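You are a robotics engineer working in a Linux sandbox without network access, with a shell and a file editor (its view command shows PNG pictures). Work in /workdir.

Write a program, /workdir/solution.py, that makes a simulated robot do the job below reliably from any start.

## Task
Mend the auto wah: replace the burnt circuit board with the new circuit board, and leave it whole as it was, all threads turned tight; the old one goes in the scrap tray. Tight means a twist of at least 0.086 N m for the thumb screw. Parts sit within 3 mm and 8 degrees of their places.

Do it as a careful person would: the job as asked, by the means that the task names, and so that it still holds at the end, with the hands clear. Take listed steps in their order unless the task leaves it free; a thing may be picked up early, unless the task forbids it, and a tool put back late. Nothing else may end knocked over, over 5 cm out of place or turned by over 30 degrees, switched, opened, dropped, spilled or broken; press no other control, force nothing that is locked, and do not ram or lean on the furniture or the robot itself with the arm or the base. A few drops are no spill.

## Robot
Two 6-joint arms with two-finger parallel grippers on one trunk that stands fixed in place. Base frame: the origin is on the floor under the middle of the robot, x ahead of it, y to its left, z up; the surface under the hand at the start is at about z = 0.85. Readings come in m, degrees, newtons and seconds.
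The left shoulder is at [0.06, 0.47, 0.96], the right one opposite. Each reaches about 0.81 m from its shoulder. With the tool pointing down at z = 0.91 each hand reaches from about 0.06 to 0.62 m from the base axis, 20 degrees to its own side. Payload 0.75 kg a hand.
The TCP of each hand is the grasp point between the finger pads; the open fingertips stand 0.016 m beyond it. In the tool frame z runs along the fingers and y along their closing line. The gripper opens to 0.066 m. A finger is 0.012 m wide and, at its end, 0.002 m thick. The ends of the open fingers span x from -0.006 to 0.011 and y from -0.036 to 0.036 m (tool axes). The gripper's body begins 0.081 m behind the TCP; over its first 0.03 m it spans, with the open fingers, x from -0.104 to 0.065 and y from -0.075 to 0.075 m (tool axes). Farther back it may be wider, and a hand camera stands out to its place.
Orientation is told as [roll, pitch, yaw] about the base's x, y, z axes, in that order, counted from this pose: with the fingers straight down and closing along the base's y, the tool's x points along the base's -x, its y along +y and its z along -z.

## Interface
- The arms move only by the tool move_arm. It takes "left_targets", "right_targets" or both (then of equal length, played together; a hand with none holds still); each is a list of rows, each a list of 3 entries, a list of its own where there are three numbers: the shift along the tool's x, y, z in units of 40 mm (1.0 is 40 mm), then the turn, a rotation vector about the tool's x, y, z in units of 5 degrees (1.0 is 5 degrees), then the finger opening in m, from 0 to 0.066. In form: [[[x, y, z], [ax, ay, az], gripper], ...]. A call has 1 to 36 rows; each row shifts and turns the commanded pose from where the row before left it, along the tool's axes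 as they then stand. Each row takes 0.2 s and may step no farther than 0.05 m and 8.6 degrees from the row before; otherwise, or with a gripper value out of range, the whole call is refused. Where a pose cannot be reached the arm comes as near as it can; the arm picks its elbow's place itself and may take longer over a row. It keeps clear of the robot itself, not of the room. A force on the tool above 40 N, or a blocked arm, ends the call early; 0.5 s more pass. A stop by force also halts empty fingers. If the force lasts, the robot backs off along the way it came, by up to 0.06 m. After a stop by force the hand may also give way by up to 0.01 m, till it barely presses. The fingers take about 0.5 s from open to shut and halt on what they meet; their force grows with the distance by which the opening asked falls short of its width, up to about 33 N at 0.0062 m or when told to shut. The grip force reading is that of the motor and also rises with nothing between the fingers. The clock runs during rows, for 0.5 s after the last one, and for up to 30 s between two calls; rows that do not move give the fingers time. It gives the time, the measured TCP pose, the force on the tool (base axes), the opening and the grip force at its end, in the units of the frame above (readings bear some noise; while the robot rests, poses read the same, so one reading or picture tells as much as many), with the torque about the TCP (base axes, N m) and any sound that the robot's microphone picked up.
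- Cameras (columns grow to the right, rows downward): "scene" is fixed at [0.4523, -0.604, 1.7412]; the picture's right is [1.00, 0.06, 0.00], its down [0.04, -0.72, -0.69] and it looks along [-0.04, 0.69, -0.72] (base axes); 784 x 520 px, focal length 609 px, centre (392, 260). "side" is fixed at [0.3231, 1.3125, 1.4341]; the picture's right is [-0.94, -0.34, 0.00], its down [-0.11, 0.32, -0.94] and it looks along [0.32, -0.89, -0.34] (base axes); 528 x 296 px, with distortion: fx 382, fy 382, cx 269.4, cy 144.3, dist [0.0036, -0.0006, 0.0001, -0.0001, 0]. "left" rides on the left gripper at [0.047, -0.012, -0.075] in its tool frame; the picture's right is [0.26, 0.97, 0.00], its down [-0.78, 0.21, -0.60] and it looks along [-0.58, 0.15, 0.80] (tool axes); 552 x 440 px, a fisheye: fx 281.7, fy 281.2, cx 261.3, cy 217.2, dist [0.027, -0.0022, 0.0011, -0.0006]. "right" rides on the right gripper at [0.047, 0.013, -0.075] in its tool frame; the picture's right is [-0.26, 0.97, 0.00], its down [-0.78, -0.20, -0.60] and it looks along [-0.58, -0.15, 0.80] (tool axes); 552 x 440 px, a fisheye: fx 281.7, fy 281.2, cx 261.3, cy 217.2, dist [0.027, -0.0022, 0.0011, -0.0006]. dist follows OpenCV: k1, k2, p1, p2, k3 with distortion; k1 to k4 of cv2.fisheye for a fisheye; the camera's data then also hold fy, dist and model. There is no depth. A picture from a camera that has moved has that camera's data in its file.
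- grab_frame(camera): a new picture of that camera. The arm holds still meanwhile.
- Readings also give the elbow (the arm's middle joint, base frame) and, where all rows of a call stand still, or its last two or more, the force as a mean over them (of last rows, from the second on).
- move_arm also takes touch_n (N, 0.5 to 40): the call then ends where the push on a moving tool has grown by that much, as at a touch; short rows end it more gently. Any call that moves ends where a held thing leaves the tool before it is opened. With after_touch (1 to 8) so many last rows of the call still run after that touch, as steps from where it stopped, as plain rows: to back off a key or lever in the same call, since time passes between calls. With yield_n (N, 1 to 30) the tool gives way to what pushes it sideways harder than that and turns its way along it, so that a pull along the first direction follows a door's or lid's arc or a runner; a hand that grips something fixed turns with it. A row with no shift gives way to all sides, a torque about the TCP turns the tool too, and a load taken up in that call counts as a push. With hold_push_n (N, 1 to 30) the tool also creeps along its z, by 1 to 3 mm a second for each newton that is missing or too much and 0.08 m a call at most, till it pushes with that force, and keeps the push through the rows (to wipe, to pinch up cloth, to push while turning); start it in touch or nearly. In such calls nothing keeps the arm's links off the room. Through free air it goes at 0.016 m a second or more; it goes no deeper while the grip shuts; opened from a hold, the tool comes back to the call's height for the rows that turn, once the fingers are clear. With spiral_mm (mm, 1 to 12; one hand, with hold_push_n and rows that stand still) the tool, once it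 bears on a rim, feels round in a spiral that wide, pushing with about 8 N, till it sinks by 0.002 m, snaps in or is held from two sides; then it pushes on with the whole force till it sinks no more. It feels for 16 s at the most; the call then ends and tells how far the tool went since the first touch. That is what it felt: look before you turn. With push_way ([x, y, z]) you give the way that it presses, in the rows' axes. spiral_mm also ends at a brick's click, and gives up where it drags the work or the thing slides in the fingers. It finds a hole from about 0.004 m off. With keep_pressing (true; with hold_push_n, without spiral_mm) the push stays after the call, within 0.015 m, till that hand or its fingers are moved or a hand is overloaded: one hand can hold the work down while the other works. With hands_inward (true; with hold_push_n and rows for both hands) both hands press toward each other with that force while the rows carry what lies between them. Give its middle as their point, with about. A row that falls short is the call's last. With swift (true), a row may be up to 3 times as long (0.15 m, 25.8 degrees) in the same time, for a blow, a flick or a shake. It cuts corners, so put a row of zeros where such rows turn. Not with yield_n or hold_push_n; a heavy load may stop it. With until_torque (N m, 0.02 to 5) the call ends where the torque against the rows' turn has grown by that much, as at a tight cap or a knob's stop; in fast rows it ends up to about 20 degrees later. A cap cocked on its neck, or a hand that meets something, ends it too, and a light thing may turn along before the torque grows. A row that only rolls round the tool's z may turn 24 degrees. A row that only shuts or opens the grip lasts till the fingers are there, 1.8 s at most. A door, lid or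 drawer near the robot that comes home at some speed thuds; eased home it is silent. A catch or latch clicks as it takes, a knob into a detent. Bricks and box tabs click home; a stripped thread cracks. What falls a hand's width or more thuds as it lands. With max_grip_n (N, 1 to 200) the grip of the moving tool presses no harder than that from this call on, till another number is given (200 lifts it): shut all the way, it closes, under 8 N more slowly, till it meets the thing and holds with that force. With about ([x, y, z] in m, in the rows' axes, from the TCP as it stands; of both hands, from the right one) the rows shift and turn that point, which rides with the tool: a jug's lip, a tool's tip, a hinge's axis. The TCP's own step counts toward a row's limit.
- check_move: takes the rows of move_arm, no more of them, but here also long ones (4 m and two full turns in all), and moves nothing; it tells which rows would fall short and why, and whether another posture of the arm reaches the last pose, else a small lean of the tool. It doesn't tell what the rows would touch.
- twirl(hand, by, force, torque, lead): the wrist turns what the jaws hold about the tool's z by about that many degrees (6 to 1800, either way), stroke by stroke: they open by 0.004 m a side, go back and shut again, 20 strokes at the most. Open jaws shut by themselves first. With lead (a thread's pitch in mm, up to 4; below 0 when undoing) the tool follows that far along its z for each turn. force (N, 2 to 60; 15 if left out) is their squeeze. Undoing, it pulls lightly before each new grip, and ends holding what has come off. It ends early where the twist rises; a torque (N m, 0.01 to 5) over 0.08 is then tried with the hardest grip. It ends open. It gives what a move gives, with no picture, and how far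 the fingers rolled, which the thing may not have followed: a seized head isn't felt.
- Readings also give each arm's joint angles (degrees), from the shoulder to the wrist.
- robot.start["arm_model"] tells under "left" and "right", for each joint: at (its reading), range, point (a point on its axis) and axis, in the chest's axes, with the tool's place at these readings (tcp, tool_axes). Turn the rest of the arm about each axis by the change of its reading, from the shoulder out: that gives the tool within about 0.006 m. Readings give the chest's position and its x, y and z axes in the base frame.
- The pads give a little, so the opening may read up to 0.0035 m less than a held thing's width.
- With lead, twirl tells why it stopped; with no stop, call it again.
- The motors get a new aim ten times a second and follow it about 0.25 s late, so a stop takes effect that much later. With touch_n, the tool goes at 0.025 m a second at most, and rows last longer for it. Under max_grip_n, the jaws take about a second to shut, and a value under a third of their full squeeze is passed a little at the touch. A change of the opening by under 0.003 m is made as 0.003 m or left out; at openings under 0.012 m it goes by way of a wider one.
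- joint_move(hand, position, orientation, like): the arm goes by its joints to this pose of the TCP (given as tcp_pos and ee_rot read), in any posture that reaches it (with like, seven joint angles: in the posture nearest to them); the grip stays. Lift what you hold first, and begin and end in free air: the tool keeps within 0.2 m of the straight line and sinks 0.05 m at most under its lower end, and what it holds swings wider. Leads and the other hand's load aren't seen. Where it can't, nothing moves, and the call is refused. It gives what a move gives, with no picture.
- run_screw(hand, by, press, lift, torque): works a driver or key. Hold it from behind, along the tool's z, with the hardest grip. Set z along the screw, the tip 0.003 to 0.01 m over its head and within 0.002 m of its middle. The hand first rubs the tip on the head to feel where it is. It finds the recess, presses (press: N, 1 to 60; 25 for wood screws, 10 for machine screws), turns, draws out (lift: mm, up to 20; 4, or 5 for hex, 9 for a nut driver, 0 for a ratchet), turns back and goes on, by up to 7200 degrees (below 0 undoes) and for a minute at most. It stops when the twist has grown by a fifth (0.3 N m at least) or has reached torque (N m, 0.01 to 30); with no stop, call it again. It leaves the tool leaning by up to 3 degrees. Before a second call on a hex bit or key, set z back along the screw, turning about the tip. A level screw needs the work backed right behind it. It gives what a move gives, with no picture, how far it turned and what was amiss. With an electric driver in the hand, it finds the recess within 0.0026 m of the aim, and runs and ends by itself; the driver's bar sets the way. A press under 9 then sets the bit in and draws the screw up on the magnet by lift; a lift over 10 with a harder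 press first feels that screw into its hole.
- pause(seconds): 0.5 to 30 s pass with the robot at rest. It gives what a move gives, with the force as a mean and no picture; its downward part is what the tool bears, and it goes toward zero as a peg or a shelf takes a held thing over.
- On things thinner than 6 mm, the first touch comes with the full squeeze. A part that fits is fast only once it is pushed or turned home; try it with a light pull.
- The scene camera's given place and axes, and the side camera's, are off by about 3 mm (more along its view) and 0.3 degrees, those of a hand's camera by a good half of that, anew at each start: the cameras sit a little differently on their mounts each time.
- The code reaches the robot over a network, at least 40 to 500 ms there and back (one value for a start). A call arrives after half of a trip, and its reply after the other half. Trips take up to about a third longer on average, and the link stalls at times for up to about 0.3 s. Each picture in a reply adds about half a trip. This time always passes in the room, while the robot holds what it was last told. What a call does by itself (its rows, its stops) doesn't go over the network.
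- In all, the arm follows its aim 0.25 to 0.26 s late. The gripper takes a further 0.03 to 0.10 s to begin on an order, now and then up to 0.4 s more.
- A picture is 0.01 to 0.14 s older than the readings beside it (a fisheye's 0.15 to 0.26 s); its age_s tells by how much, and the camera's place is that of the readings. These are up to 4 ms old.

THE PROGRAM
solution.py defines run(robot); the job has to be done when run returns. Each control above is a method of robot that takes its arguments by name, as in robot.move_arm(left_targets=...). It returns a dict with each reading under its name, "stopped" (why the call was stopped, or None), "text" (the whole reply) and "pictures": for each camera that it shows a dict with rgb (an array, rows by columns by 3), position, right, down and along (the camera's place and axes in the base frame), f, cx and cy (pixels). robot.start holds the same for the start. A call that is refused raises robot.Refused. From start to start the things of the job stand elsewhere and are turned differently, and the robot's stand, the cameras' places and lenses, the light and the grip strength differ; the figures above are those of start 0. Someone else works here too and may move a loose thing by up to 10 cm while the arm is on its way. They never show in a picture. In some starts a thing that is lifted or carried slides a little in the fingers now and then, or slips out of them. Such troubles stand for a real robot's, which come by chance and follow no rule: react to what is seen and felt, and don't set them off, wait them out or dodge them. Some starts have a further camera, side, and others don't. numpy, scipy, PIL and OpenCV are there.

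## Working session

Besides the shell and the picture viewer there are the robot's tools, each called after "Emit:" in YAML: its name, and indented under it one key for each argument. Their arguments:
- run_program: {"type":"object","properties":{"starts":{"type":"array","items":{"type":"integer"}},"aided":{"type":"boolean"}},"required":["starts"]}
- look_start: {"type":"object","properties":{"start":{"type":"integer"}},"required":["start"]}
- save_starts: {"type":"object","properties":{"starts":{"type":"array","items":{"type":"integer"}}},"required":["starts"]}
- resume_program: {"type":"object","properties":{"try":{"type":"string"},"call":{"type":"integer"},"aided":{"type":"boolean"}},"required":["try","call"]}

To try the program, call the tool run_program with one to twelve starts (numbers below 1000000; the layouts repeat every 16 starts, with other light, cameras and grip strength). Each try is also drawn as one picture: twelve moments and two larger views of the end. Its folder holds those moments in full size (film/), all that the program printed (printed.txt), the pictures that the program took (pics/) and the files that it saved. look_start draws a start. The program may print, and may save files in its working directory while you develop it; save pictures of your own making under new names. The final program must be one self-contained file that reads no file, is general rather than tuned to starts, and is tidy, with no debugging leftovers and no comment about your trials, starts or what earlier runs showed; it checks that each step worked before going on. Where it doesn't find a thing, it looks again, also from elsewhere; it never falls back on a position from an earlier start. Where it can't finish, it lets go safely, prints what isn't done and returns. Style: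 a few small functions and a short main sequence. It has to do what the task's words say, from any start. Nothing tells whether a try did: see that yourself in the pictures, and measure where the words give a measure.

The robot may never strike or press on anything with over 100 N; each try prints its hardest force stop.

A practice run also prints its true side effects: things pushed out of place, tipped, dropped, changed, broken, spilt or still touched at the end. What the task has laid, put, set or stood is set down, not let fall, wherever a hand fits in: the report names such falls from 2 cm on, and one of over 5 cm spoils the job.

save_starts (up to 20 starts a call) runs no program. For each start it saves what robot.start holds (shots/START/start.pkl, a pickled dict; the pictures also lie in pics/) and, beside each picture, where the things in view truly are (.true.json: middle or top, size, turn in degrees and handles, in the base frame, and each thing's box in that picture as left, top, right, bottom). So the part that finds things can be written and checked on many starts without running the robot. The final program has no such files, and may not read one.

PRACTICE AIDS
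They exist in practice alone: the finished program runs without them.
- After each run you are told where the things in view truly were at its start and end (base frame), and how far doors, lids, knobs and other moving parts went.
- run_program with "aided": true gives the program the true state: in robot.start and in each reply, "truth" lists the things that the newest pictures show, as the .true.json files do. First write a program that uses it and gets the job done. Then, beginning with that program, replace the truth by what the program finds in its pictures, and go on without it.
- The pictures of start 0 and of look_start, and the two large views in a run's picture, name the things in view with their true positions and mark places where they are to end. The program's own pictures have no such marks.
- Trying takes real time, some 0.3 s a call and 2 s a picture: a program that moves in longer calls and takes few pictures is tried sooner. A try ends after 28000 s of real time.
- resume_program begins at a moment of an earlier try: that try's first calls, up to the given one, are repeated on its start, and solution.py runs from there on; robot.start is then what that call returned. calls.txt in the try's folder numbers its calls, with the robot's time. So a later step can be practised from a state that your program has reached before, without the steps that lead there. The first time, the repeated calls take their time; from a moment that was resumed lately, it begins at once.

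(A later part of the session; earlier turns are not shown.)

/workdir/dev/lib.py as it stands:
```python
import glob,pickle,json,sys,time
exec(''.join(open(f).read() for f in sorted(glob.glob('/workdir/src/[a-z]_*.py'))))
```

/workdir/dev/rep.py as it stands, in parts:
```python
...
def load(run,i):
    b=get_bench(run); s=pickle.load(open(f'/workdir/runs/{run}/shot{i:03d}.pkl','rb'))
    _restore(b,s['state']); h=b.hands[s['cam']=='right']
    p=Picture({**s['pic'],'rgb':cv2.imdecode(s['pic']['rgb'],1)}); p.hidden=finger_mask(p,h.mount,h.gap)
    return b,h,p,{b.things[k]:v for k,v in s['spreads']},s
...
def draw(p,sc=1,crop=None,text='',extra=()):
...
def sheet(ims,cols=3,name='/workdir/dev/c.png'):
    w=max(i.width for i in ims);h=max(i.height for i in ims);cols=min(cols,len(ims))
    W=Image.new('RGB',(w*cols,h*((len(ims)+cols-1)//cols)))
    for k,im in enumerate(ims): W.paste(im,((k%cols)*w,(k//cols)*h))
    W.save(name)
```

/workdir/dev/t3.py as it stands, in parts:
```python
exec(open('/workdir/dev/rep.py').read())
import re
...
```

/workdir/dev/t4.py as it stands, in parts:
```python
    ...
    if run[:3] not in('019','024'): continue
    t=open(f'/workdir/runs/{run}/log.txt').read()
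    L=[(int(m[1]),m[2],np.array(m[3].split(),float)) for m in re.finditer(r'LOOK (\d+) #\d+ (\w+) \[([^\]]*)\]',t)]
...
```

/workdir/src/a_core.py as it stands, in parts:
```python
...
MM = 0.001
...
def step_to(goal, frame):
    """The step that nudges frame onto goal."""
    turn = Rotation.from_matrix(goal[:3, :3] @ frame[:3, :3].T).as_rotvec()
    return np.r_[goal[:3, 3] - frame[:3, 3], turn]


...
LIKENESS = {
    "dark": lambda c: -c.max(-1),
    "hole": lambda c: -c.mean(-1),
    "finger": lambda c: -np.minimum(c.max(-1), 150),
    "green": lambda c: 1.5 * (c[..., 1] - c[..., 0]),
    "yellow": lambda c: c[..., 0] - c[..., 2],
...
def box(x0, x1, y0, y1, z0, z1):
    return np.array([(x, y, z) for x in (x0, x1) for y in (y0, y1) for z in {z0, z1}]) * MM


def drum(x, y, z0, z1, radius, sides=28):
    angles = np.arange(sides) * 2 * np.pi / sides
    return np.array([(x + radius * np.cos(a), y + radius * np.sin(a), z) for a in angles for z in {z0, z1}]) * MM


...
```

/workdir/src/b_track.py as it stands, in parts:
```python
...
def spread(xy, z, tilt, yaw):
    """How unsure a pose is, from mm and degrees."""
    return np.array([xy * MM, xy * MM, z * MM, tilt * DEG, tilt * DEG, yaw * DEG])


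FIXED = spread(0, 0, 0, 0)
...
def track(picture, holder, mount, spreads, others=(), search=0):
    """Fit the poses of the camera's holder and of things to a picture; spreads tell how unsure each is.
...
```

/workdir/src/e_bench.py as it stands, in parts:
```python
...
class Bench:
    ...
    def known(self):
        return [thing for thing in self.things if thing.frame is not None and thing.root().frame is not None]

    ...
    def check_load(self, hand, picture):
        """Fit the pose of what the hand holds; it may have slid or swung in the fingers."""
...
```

View /workdir/dev/c.png

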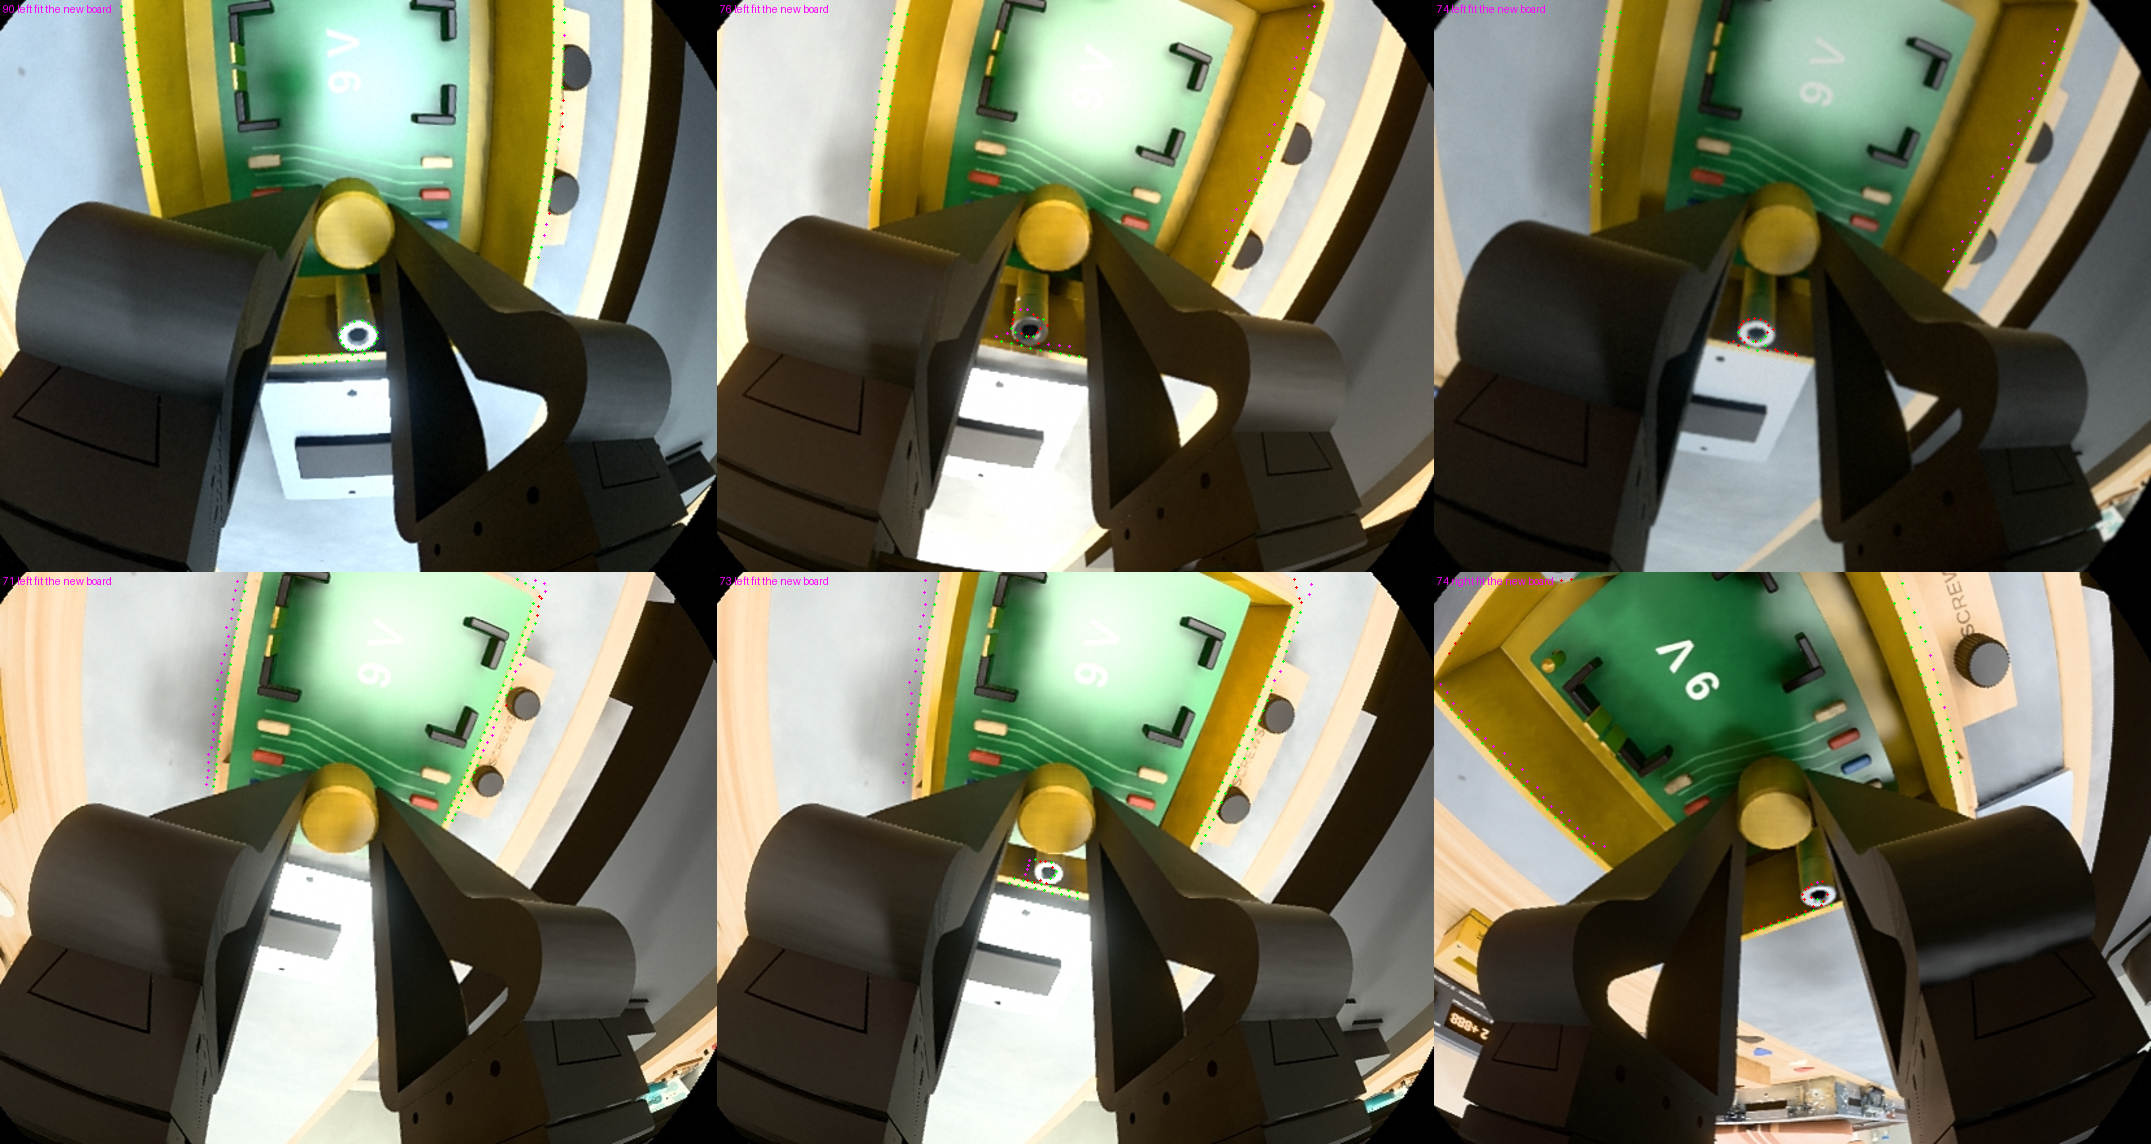

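```bash
cd /workdir && cat > dev/t6.py <<'E'
exec(open('/workdir/dev/rep.py').read())
import re
ims=[]
for st in (3,4,7,8,9,12,13,14):
    run=f'025_start{st}'
    t=open(f'/workdir/runs/{run}/log.txt').read()
    t=t[t.index('STEP fit the new'):]
    n=[int(m[1]) for m in re.finditer(r'LOOK (\d+) #\d+ \w+ \[[^\]]*\] case',t)]
    b,h,p,sp,s=load(run,n[1]); ims.append(Image.fromarray(p.data['rgb']))
    ims[-1]=draw(p,1,text=f'{st} {n[1]}')
sheet(ims,4)
E
python3 dev/t6.py; awk '/STEP fit the new/{f=1} f' runs/025_start12/log.txt | grep -E "LOOK|PLAN" | head -12 | cut -c1-150;  awk '/STEP fit the new/{f=1} f' runs/025_start8/log.txt | grep -E "LOOK|PLAN|search|TROU" | head -16 | cut -c1-150
```

```text
   PLAN new board left yaw 90 lean 0 to case [ 0.     0.    -0.024] 0 cost 0.00
   LOOK 60 #481 left [-1.5  1.6 -5.6  2.4 -3.3 -2.5] case 0.76 [409.1, 173.2, 908.0] [0.0, 0.0, -0.0]
   LOOK 61 #485 left [-2.1  3.4 -7.3  2.4 -3.3 -2.8] case 0.84 [409.1, 173.2, 908.0] [0.0, 0.0, -0.0]
   LOOK 62 #489 left [-1.8  2.7 -3.2  2.2 -3.3 -2.7] board 0.89 [335.7, 18.9, 850.0] [0.0, 0.0, -16.8]
   PLAN new board left yaw 90 lean 0 to case [ 0.     0.    -0.024] 0 cost 0.00
   LOOK 63 #492 left [ -3.3   4.8 -10.9   2.5  -3.3  -2.6] case 0.83 [409.1, 173.2, 908.0] [0.0, 0.0, -0.0]
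   LOOK 64 #495 left [ -4.3   6.4 -11.7   2.5  -3.3  -2.8] case 0.79 [409.1, 173.2, 908.0] [0.0, 0.0, -0.0]
   LOOK 65 #498 left [ -4.6   7.  -12.5   2.5  -3.2  -2.9] case 0.78 [409.1, 173.2, 908.0] [0.0, 0.0, -0.0]
   LOOK 66 #503 left [-4.4  6.7 -3.1  2.3 -3.1 -2.8] board 0.90 [332.4, 23.1, 850.0] [0.0, 0.0, -16.8]
   LOOK 67 #509 left [-5.6  9.4 -2.5  2.  -3.  -3.8] board 0.85 [332.4, 23.1, 850.0] [0.0, 0.0, -16.8]
   LOOK 68 #512 left [-5.4  9.5 -2.9  1.9 -3.  -3.8] board 0.87 [332.4, 23.1, 850.0] [0.0, 0.0, -16.8]
   LOOK 69 #519 left [-5.6  9.7 -2.7  1.7 -3.  -3.8] board 0.83 [332.4, 23.1, 850.0] [0.0, 0.0, -16.8]
   PLAN new board left yaw 90 lean -8 to case [ 0.     0.    -0.024] 0 cost 0.38
   LOOK 61 #498 left [ 3.9  1.1  2.8 -2.6  2.1  3.2] case 0.58 [363.2, 117.5, 908.0] [0.0, 0.0, -0.0]
   search case [(0.39, [0.373, 0.126, 0.908], 2), (0.39, [0.373, 0.126, 0.908], -178), (0.39, [0.359, 0.105, 0.908], 96), (0.41, [0.359, 0.105, 0.908]
   search case [(0.36, [0.262, 0.06, 0.908], -174), (0.46, [0.257, 0.115, 0.908], -177), (0.46, [0.257, 0.115, 0.908], 3), (0.37, [0.262, 0.06, 0.908]
   search case [(0.29, [0.253, 0.027, 0.908], -173), (0.35, [0.327, 0.086, 0.908], -85), (0.35, [0.351, 0.086, 0.908], 93), (0.42, [0.348, 0.106, 0.90
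   search case [(0.73, [0.37, 0.124, 0.908], -178), (0.73, [0.37, 0.124, 0.908], 2), (0.37, [0.374, 0.155, 0.908], -175), (0.57, [0.372, 0.155, 0.908]
!!! TROUBLE the case was not where it had been #510 t=600
   PLAN new board left yaw 90 lean -8 to case [ 0.     0.    -0.024] 0 cost 0.38
   LOOK 66 #514 left [ 5.2  2.4  7.4 -2.8  2.4  3.9] case 0.63 [369.8, 123.7, 908.0] [0.0, 0.0, 2.2]
   LOOK 67 #518 left [ 6.2  3.2  5.9 -2.8  2.4  4.4] case 0.72 [369.8, 123.7, 908.0] [0.0, 0.0, 2.2]
   LOOK 68 #523 left [ 5.8  4.1 -0.1 -2.4  2.5  4.3] board 0.83 [291.8, -83.5, 850.0] [0.0, 0.0, 8.4]
   LOOK 69 #528 left [ 8.9  4.9 -0.6 -2.1  2.5  5.2] board 0.78 [291.8, -83.5, 850.0] [0.0, 0.0, 8.4]
   LOOK 70 #531 left [ 9.2  4.4  0.1 -1.9  2.6  5.2] board 0.75 [291.8, -83.5, 850.0] [0.0, 0.0, 8.4]
   LOOK 71 #538 left [ 9.5  4.2 -0.1 -1.8  2.6  5.4] board 0.79 [291.8, -83.5, 850.0] [0.0, 0.0, 8.4]
!!! TROUBLE the fingers don't get down to the new board #545 t=634
   PLAN new board left yaw 90 lean -8 to case [ 0.     0.    -0.024] 0 cost 0.38
```

View /workdir/dev/c.png

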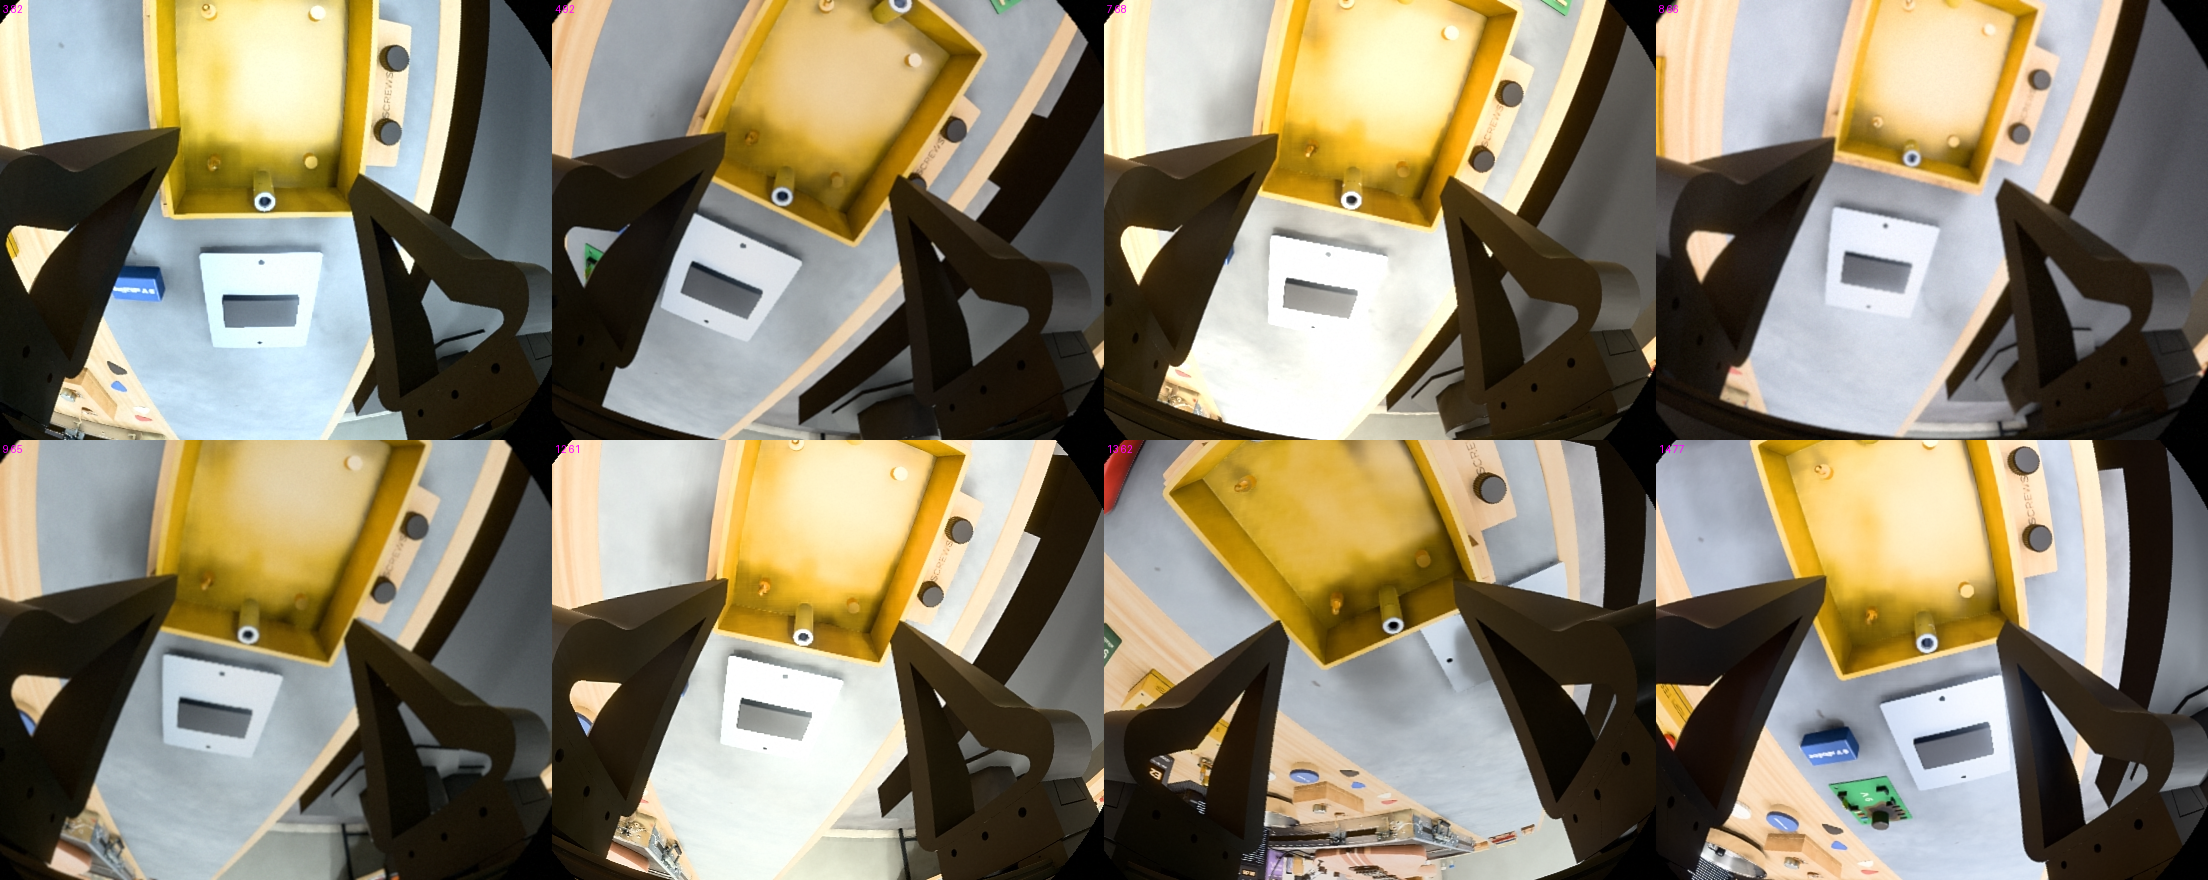

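```bash
cd /workdir && cat > dev/t7.py <<'E'
exec(open('/workdir/dev/rep.py').read())
import re
LIKENESS['gold']=lambda c: c[...,1]-c[...,2]
LIKENESS['grey']=lambda c: c[...,2]-c[...,0]
LIKENESS['unblue']=lambda c: -c[...,2]
LIKENESS['sat']=lambda c: 255*(c[...,1]-c[...,2])/(c[...,1]+30)
O,I=box(-47, 47, -59.5, 59.5, 0, 0), box(-44, 44, -56.6, 56.6, 0, 0)
P=[drum(0, y, 0, 0, 5, sides=16) for y in (51, -51)]
H=[drum(0, y, 0, 0, 2.3, sides=10) for y in (51, -51)]
V=dict(old=[('any',e) for e in [O,I,*P]],
  gold=[('gold',O),('hole',I)]+[('grey',e) for e in P],
  yellow=[('yellow',O),('hole',I)]+[('grey',e) for e in P],
  sat=[('sat',O),('hole',I)]+[('grey',e) for e in P],)
which=sys.argv[1].split(',')
shots=[]
for st in (3,4,7,8,9,12,13,14):
    run=f'025_start{st}'
    t=open(f'/workdir/runs/{run}/log.txt').read()
    t=t[t.index('STEP fit the new'):]
    t=t[:re.search('CAUGHT|STEP put the battery back',t).start()]
    shots+=[(run,int(m[1])) for m in re.finditer(r'LOOK (\d+) #\d+ \w+ \[[^\]]*\] case',t)]
for run,n in shots:
    b,h,p,sp,s=load(run,n); e0=h.error; out=[]
    if b.load(h): b.check_load(h,p)
    for v in which:
        b.case.parts=V[v]; R=[]
        for d in ((0,0,0),(0,0,3),(0,0,-3),(2,0,0),(-2,0,0),(0,2,0),(0,-2,0)):
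            h.error=e0+np.r_[np.array(d)*MM,0,0,0]
            poses=track(p,h,h.mount,{h:spread(3,2,.5,2) if s['search'] else spread(1.5,1.5,.25,.5),b.case:FIXED},b.known(),s['search'])
            R.append(np.r_[b.case.match,step_to(poses[h],h.read)[:3]/MM])
        R=np.array(R); k=np.argmax(R[:,0]); dev=abs(R[:,1:]-R[k,1:]).max(1)
        out.append('%s %.2f/%.2f %s bad %d'%(v,R[0,0],R[k,0],R[k,1:].round(1),(dev>1).sum()))
    print(run[4:],n,'L' if b.load(h) else ' ',' | '.join(out),flush=True)
E
python3 dev/t7.py old,gold,sat
```

```text
start3 81   old 0.84/0.84 [ 0.4  1.  -2.5] bad 0 | gold 0.71/0.72 [ 0.4  0.9 -2.5] bad 0 | sat 0.63/0.65 [ 0.3  1.  -2.6] bad 1
start3 82   old 0.97/0.97 [ 0.5  0.8 -2.6] bad 3 | gold 0.86/0.87 [ 0.5  0.9 -2.8] bad 1 | sat 0.80/0.80 [ 0.5  0.7 -2.8] bad 1
start3 87 L old 0.94/0.95 [ 0.4  3.3 -2.5] bad 5 | gold 0.80/0.80 [ 0.4  0.8 -2.5] bad 1 | sat 0.80/0.80 [ 0.4  0.7 -2.5] bad 1
start3 88 L old 0.96/0.96 [ 0.5  1.1 -2.5] bad 5 | gold 0.81/0.81 [ 0.5  0.8 -2.5] bad 1 | sat 0.82/0.82 [ 0.5  0.9 -2.6] bad 1
start3 89 L old 0.92/0.92 [ 0.3  0.9 -2.7] bad 2 | gold 0.78/0.80 [ 0.2  1.1 -2.8] bad 0 | sat 0.77/0.77 [ 0.2  1.  -2.8] bad 2
start3 90 L old 0.94/0.94 [ 0.2  1.3 -2.3] bad 4 | gold 0.85/0.85 [ 0.1  1.2 -2.4] bad 0 | sat 0.76/0.77 [ 0.1  1.2 -2.6] bad 3
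start4 91   old 0.83/0.83 [ 0.6 -1.4 -0.2] bad 1 | gold 0.86/0.87 [ 0.6 -1.3 -0.4] bad 0 | sat 0.75/0.76 [ 0.9 -1.2 -0.5] bad 0
start4 92   old 0.98/0.98 [ 0.9 -1.3 -0.5] bad 1 | gold 0.93/0.94 [ 0.9 -1.3 -0.5] bad 0 | sat 0.87/0.88 [ 0.9 -1.4 -0.6] bad 0
start4 97 L old 0.91/1.00 [ 0.1 -2.3  3. ] bad 5 | gold 0.86/0.87 [ 0.9 -0.9 -0.6] bad 0 | sat 0.82/0.83 [ 0.8 -1.1 -0.6] bad 0
start4 98 L old 0.95/0.95 [ 1.1 -1.2 -0.5] bad 3 | gold 0.91/0.92 [ 1.1 -1.1 -0.6] bad 0 | sat 0.86/0.87 [ 1.  -1.1 -0.8] bad 0
start4 99 L old 0.95/0.96 [ 0.8 -0.9 -0.4] bad 1 | gold 0.87/0.89 [ 0.9 -1.  -0.4] bad 0 | sat 0.82/0.83 [ 0.8 -0.9 -0.5] bad 0
start4 100 L old 0.97/0.97 [ 0.4 -0.4 -0.6] bad 5 | gold 0.95/0.95 [ 0.4 -0.4 -0.6] bad 0 | sat 0.93/0.93 [ 0.4 -0.4 -0.6] bad 3
start7 67   old 0.63/0.64 [0.8 1.3 0.3] bad 0 | gold 0.54/0.54 [0.9 1.5 0.1] bad 1 | sat 0.54/0.54 [1.  1.7 0. ] bad 1
start7 68   old 0.92/0.93 [1.1 1.9 0.1] bad 2 | gold 0.83/0.83 [1.1 1.9 0.1] bad 2 | sat 0.81/0.81 [1.1 1.9 0.1] bad 2
start7 73 L old 0.87/0.89 [0.7 2.3 2.4] bad 3 | gold 0.64/0.64 [1.1 1.4 0.3] bad 0 | sat 0.58/0.58 [1.1 1.4 0.2] bad 1
start7 74 L old 0.74/0.93 [1.5 1.7 0.3] bad 6 | gold 0.61/0.77 [1.5 1.6 0.3] bad 5 | sat 0.60/0.74 [1.5 1.6 0.3] bad 5
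start7 75 L old 0.69/0.97 [1.5 2.2 0.4] bad 6 | gold 0.58/0.78 [1.5 2.3 0.3] bad 5 | sat 0.51/0.72 [1.5 2.3 0.3] bad 6
start7 76 L old 0.72/0.92 [1.9 2.7 0.3] bad 6 | gold 0.64/0.83 [1.9 2.6 0.3] bad 5 | sat 0.66/0.78 [1.9 2.7 0.3] bad 6
start8 61   old 0.58/0.66 [ 0.7 -1.7  2.2] bad 3 | gold 0.65/0.67 [ 0.6 -1.8  1.9] bad 1 | sat 0.50/0.60 [ 0.7 -1.9  2.1] bad 5
start8 66   old 0.63/0.71 [5.8 3.8 2.5] bad 4 | gold 0.60/0.62 [5.6 3.6 2.5] bad 2 | sat 0.51/0.56 [5.8 3.8 2.4] bad 5
start8 67   old 0.72/0.74 [6.2 3.  6.1] bad 3 | gold 0.63/0.63 [6.1 3.  6.2] bad 0 | sat 0.63/0.63 [6.2 3.  6.2] bad 0
start8 72   old 0.79/0.80 [6.  4.4 2.1] bad 3 | gold 0.72/0.72 [6.  4.1 2. ] bad 3 | sat 0.66/0.68 [6.  4.2 2. ] bad 3
start8 73   old 0.88/0.89 [7.1 5.2 1.9] bad 2 | gold 0.76/0.76 [7.1 5.2 2. ] bad 2 | sat 0.75/0.75 [7.1 5.1 1.9] bad 2
start8 79 L old 0.89/0.90 [6.7 4.9 2. ] bad 3 | gold 0.76/0.76 [6.7 4.8 2.1] bad 0 | sat 0.74/0.76 [6.6 4.8 2. ] bad 0
start8 80 L old 0.88/0.88 [7.  4.9 2.1] bad 3 | gold 0.67/0.69 [7. 5. 2.] bad 0 | sat 0.69/0.70 [7.  4.8 2. ] bad 2
start8 81 L old 0.92/0.93 [7.3 5.4 1.8] bad 2 | gold 0.68/0.69 [7.3 5.4 1.9] bad 1 | sat 0.67/0.67 [7.3 5.3 1.8] bad 2
start8 82 L old 0.91/0.93 [7.6 6.2 1.9] bad 4 | gold 0.71/0.73 [7.6 6.2 1.9] bad 3 | sat 0.67/0.67 [7.6 6.1 1.9] bad 3
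start9 64   old 0.92/0.94 [-1.1 -1.3  1.9] bad 3 | gold 0.84/0.86 [-1.1 -1.2  1.7] bad 0 | sat 0.68/0.70 [ 0.5 -3.8  6.6] bad 1
start9 65   old 0.93/0.94 [-0.8 -1.4  1.6] bad 3 | gold 0.85/0.85 [-0.8 -1.2  1.6] bad 0 | sat 0.84/0.84 [-0.8 -1.3  1.5] bad 2
start9 71 L old 0.91/0.95 [-1.3  0.6  3.7] bad 6 | gold 0.75/0.75 [-0.7 -1.4  1.4] bad 2 | sat 0.76/0.76 [-0.8 -1.4  1.2] bad 3
start9 72 L old 0.74/0.93 [-0.4 -1.3  1.6] bad 6 | gold 0.78/0.78 [-0.4 -1.5  1.7] bad 0 | sat 0.70/0.80 [-0.5 -1.6  1.6] bad 5
start9 73 L old 0.63/0.76 [-0.8 -3.4  4. ] bad 5 | gold 0.69/0.72 [-0.1 -1.4  1.3] bad 3 | sat 0.58/0.60 [-1.3 -4.6  4.5] bad 2
start9 74 L old 0.62/0.93 [-1.  -0.6  1.4] bad 6 | gold 0.69/0.69 [-0.9 -0.6  1.4] bad 1 | sat 0.64/0.68 [-0.9 -0.4  1.3] bad 6
start12 60   old 0.76/0.91 [ 0.5 -0.7 -1. ] bad 6 | gold 0.71/0.71 [ 0.5 -0.9 -1.2] bad 0 | sat 0.70/0.70 [ 0.6 -0.8 -1.2] bad 1
start12 61   old 0.84/0.91 [ 0.8 -0.3 -1.5] bad 6 | gold 0.68/0.76 [ 0.8 -0.4 -1.5] bad 5 | sat 0.68/0.76 [ 0.8 -0.4 -1.5] bad 4
start12 63   old 0.83/0.83 [ -3.2   4.8 -10.9] bad 3 | gold 0.69/0.70 [ -3.2   4.9 -11.1] bad 2 | sat 0.69/0.69 [ -3.3   4.9 -11.5] bad 3
start12 64   old 0.79/0.80 [-2.5  3.8 -7.9] bad 4 | gold 0.67/0.68 [-2.5  3.9 -7.9] bad 0 | sat 0.67/0.69 [-2.6  4.2 -8.3] bad 0
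start12 65   old 0.78/0.78 [ -4.6   7.  -12.5] bad 3 | gold 0.63/0.64 [-2.8  4.8 -9. ] bad 0 | sat 0.61/0.63 [-2.9  5.  -9.3] bad 3
start12 71 L old 0.79/0.79 [-5.8  7.2 -9.2] bad 5 | gold 0.54/0.58 [-2.8  4.5 -9.4] bad 5 | sat 0.53/0.56 [-2.9  4.4 -9.7] bad 5
start12 72 L old 0.78/0.80 [ -4.    6.  -10.9] bad 2 | gold 0.43/0.65 [-2.2  3.8 -7.3] bad 5 | sat 0.43/0.63 [-2.4  3.9 -7.5] bad 6
start12 73 L old 0.78/0.80 [-3.2  4.9 -7.6] bad 3 | gold 0.42/0.61 [-1.2  2.3 -4.5] bad 6 | sat 0.42/0.58 [-1.3  2.3 -4.6] bad 5
start12 74 L old 0.67/0.70 [-3.5  5.2 -6.2] bad 3 | gold 0.48/0.50 [-2.8  4.  -5.1] bad 4 | sat 0.45/0.48 [-4.5  6.6 -7.7] bad 4
start13 61   old 0.96/0.96 [ 1.7 -1.4 -2. ] bad 2 | gold 0.84/0.84 [-0.8 -3.9  1.8] bad 6 | sat 0.80/0.80 [ 1.8 -1.4 -2.3] bad 1
start13 62   old 0.96/0.96 [ 1.5 -1.4 -2.1] bad 1 | gold 0.85/0.85 [ 1.5 -1.3 -2.2] bad 0 | sat 0.85/0.86 [ 1.6 -1.3 -2.3] bad 0
start13 64   old 0.96/0.96 [ 2.  -1.8 -1.9] bad 2 | gold 0.83/0.83 [ 1.7 -1.7 -2.2] bad 0 | sat 0.82/0.82 [ 2.  -1.6 -2.2] bad 1
start13 65   old 0.97/0.97 [ 1.6 -1.5 -1.9] bad 1 | gold 0.87/0.87 [ 1.6 -1.5 -2. ] bad 0 | sat 0.86/0.86 [ 1.7 -1.5 -2. ] bad 1
start13 71 L old 0.77/0.82 [ 1.5 -2.  -2.1] bad 6 | gold 0.68/0.70 [ 1.5 -1.9 -2.1] bad 0 | sat 0.72/0.73 [ 1.5 -1.9 -2.4] bad 2
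start13 72 L old 0.81/0.95 [ 1.7 -1.8 -1.8] bad 6 | gold 0.80/0.81 [ 1.7 -1.7 -1.8] bad 0 | sat 0.82/0.82 [ 1.7 -1.7 -1.9] bad 4
start13 73 L old 0.70/0.93 [ 1.6 -1.5 -1.8] bad 6 | gold 0.79/0.81 [ 1.7 -1.5 -1.8] bad 1 | sat 0.82/0.83 [ 1.7 -1.5 -1.9] bad 4
start13 74 L old 0.62/0.95 [ 1.2 -1.5 -1.9] bad 6 | gold 0.85/0.85 [ 1.2 -1.5 -1.9] bad 1 | sat 0.85/0.85 [ 1.2 -1.5 -1.9] bad 3
start14 76   old 0.79/0.85 [ 1.3 -1.   0.8] bad 4 | gold 0.69/0.69 [ 1.5 -1.   0.7] bad 1 | sat 0.67/0.67 [ 1.6 -0.8  0.5] bad 0
start14 77   old 0.90/0.90 [ 2.1 -0.8  0.4] bad 4 | gold 0.86/0.86 [ 2.1 -0.8  0.4] bad 2 | sat 0.86/0.86 [ 2.  -0.7  0.2] bad 2
start14 78   old 0.90/0.90 [ 1.6 -0.5  0.5] bad 1 | gold 0.86/0.86 [ 1.6 -0.4  0.4] bad 0 | sat 0.86/0.86 [ 1.6 -0.4  0.3] bad 0
start14 84 L old 0.86/0.99 [-0.4  0.6  4.3] bad 6 | gold 0.75/0.75 [ 1.6 -1.   0.4] bad 1 | sat 0.74/0.75 [ 1.5 -0.9  0.2] bad 1
start14 85 L old 0.87/0.87 [ 1.9 -0.5  0.5] bad 3 | gold 0.78/0.78 [ 1.8 -0.5  0.4] bad 1 | sat 0.77/0.78 [ 1.7 -0.5  0.3] bad 1
start14 86 L old 0.85/0.86 [ 2.1 -0.3  0.2] bad 4 | gold 0.82/0.85 [ 2.  -0.3  0.2] bad 0 | sat 0.85/0.85 [ 2.  -0.3  0.1] bad 1
start14 87 L old 0.96/0.97 [2.4 0.2 0.3] bad 5 | gold 0.83/0.84 [2.3 0.2 0.3] bad 1 | sat 0.77/0.78 [2.3 0.3 0.1] bad 2
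```

```bash
cd /workdir && cat > dev/t8.py <<'E'
exec(open('/workdir/dev/t7.py').read().split("which=")[0])
ims=[]
for st,n,e in ((7,67,(.8,1.3,.3)),(7,74,(1.5,1.6,.3)),(8,61,(.6,-1.8,1.9)),(8,81,(7.3,5.4,1.9)),(9,73,(-.1,-1.4,1.3)),(12,60,(.5,-.9,-1.2))):
    b,h,p,sp,s=load(f'025_start{st}',n)
    if b.load(h): b.check_load(h,p)
    b.case.parts=V['gold']; h.error=np.r_[np.array(e)*MM,h.error[3:]]
    poses=track(p,h,h.mount,{h:spread(1.5,1.5,.25,.5),b.case:FIXED},b.known(),0)
    ims.append(draw(p,1.5,(40,0,510,300),'%d %d %.2f'%(st,n,b.case.match)))
sheet(ims,3)
E
python3 dev/t8.py
```

```text
(no output)
```

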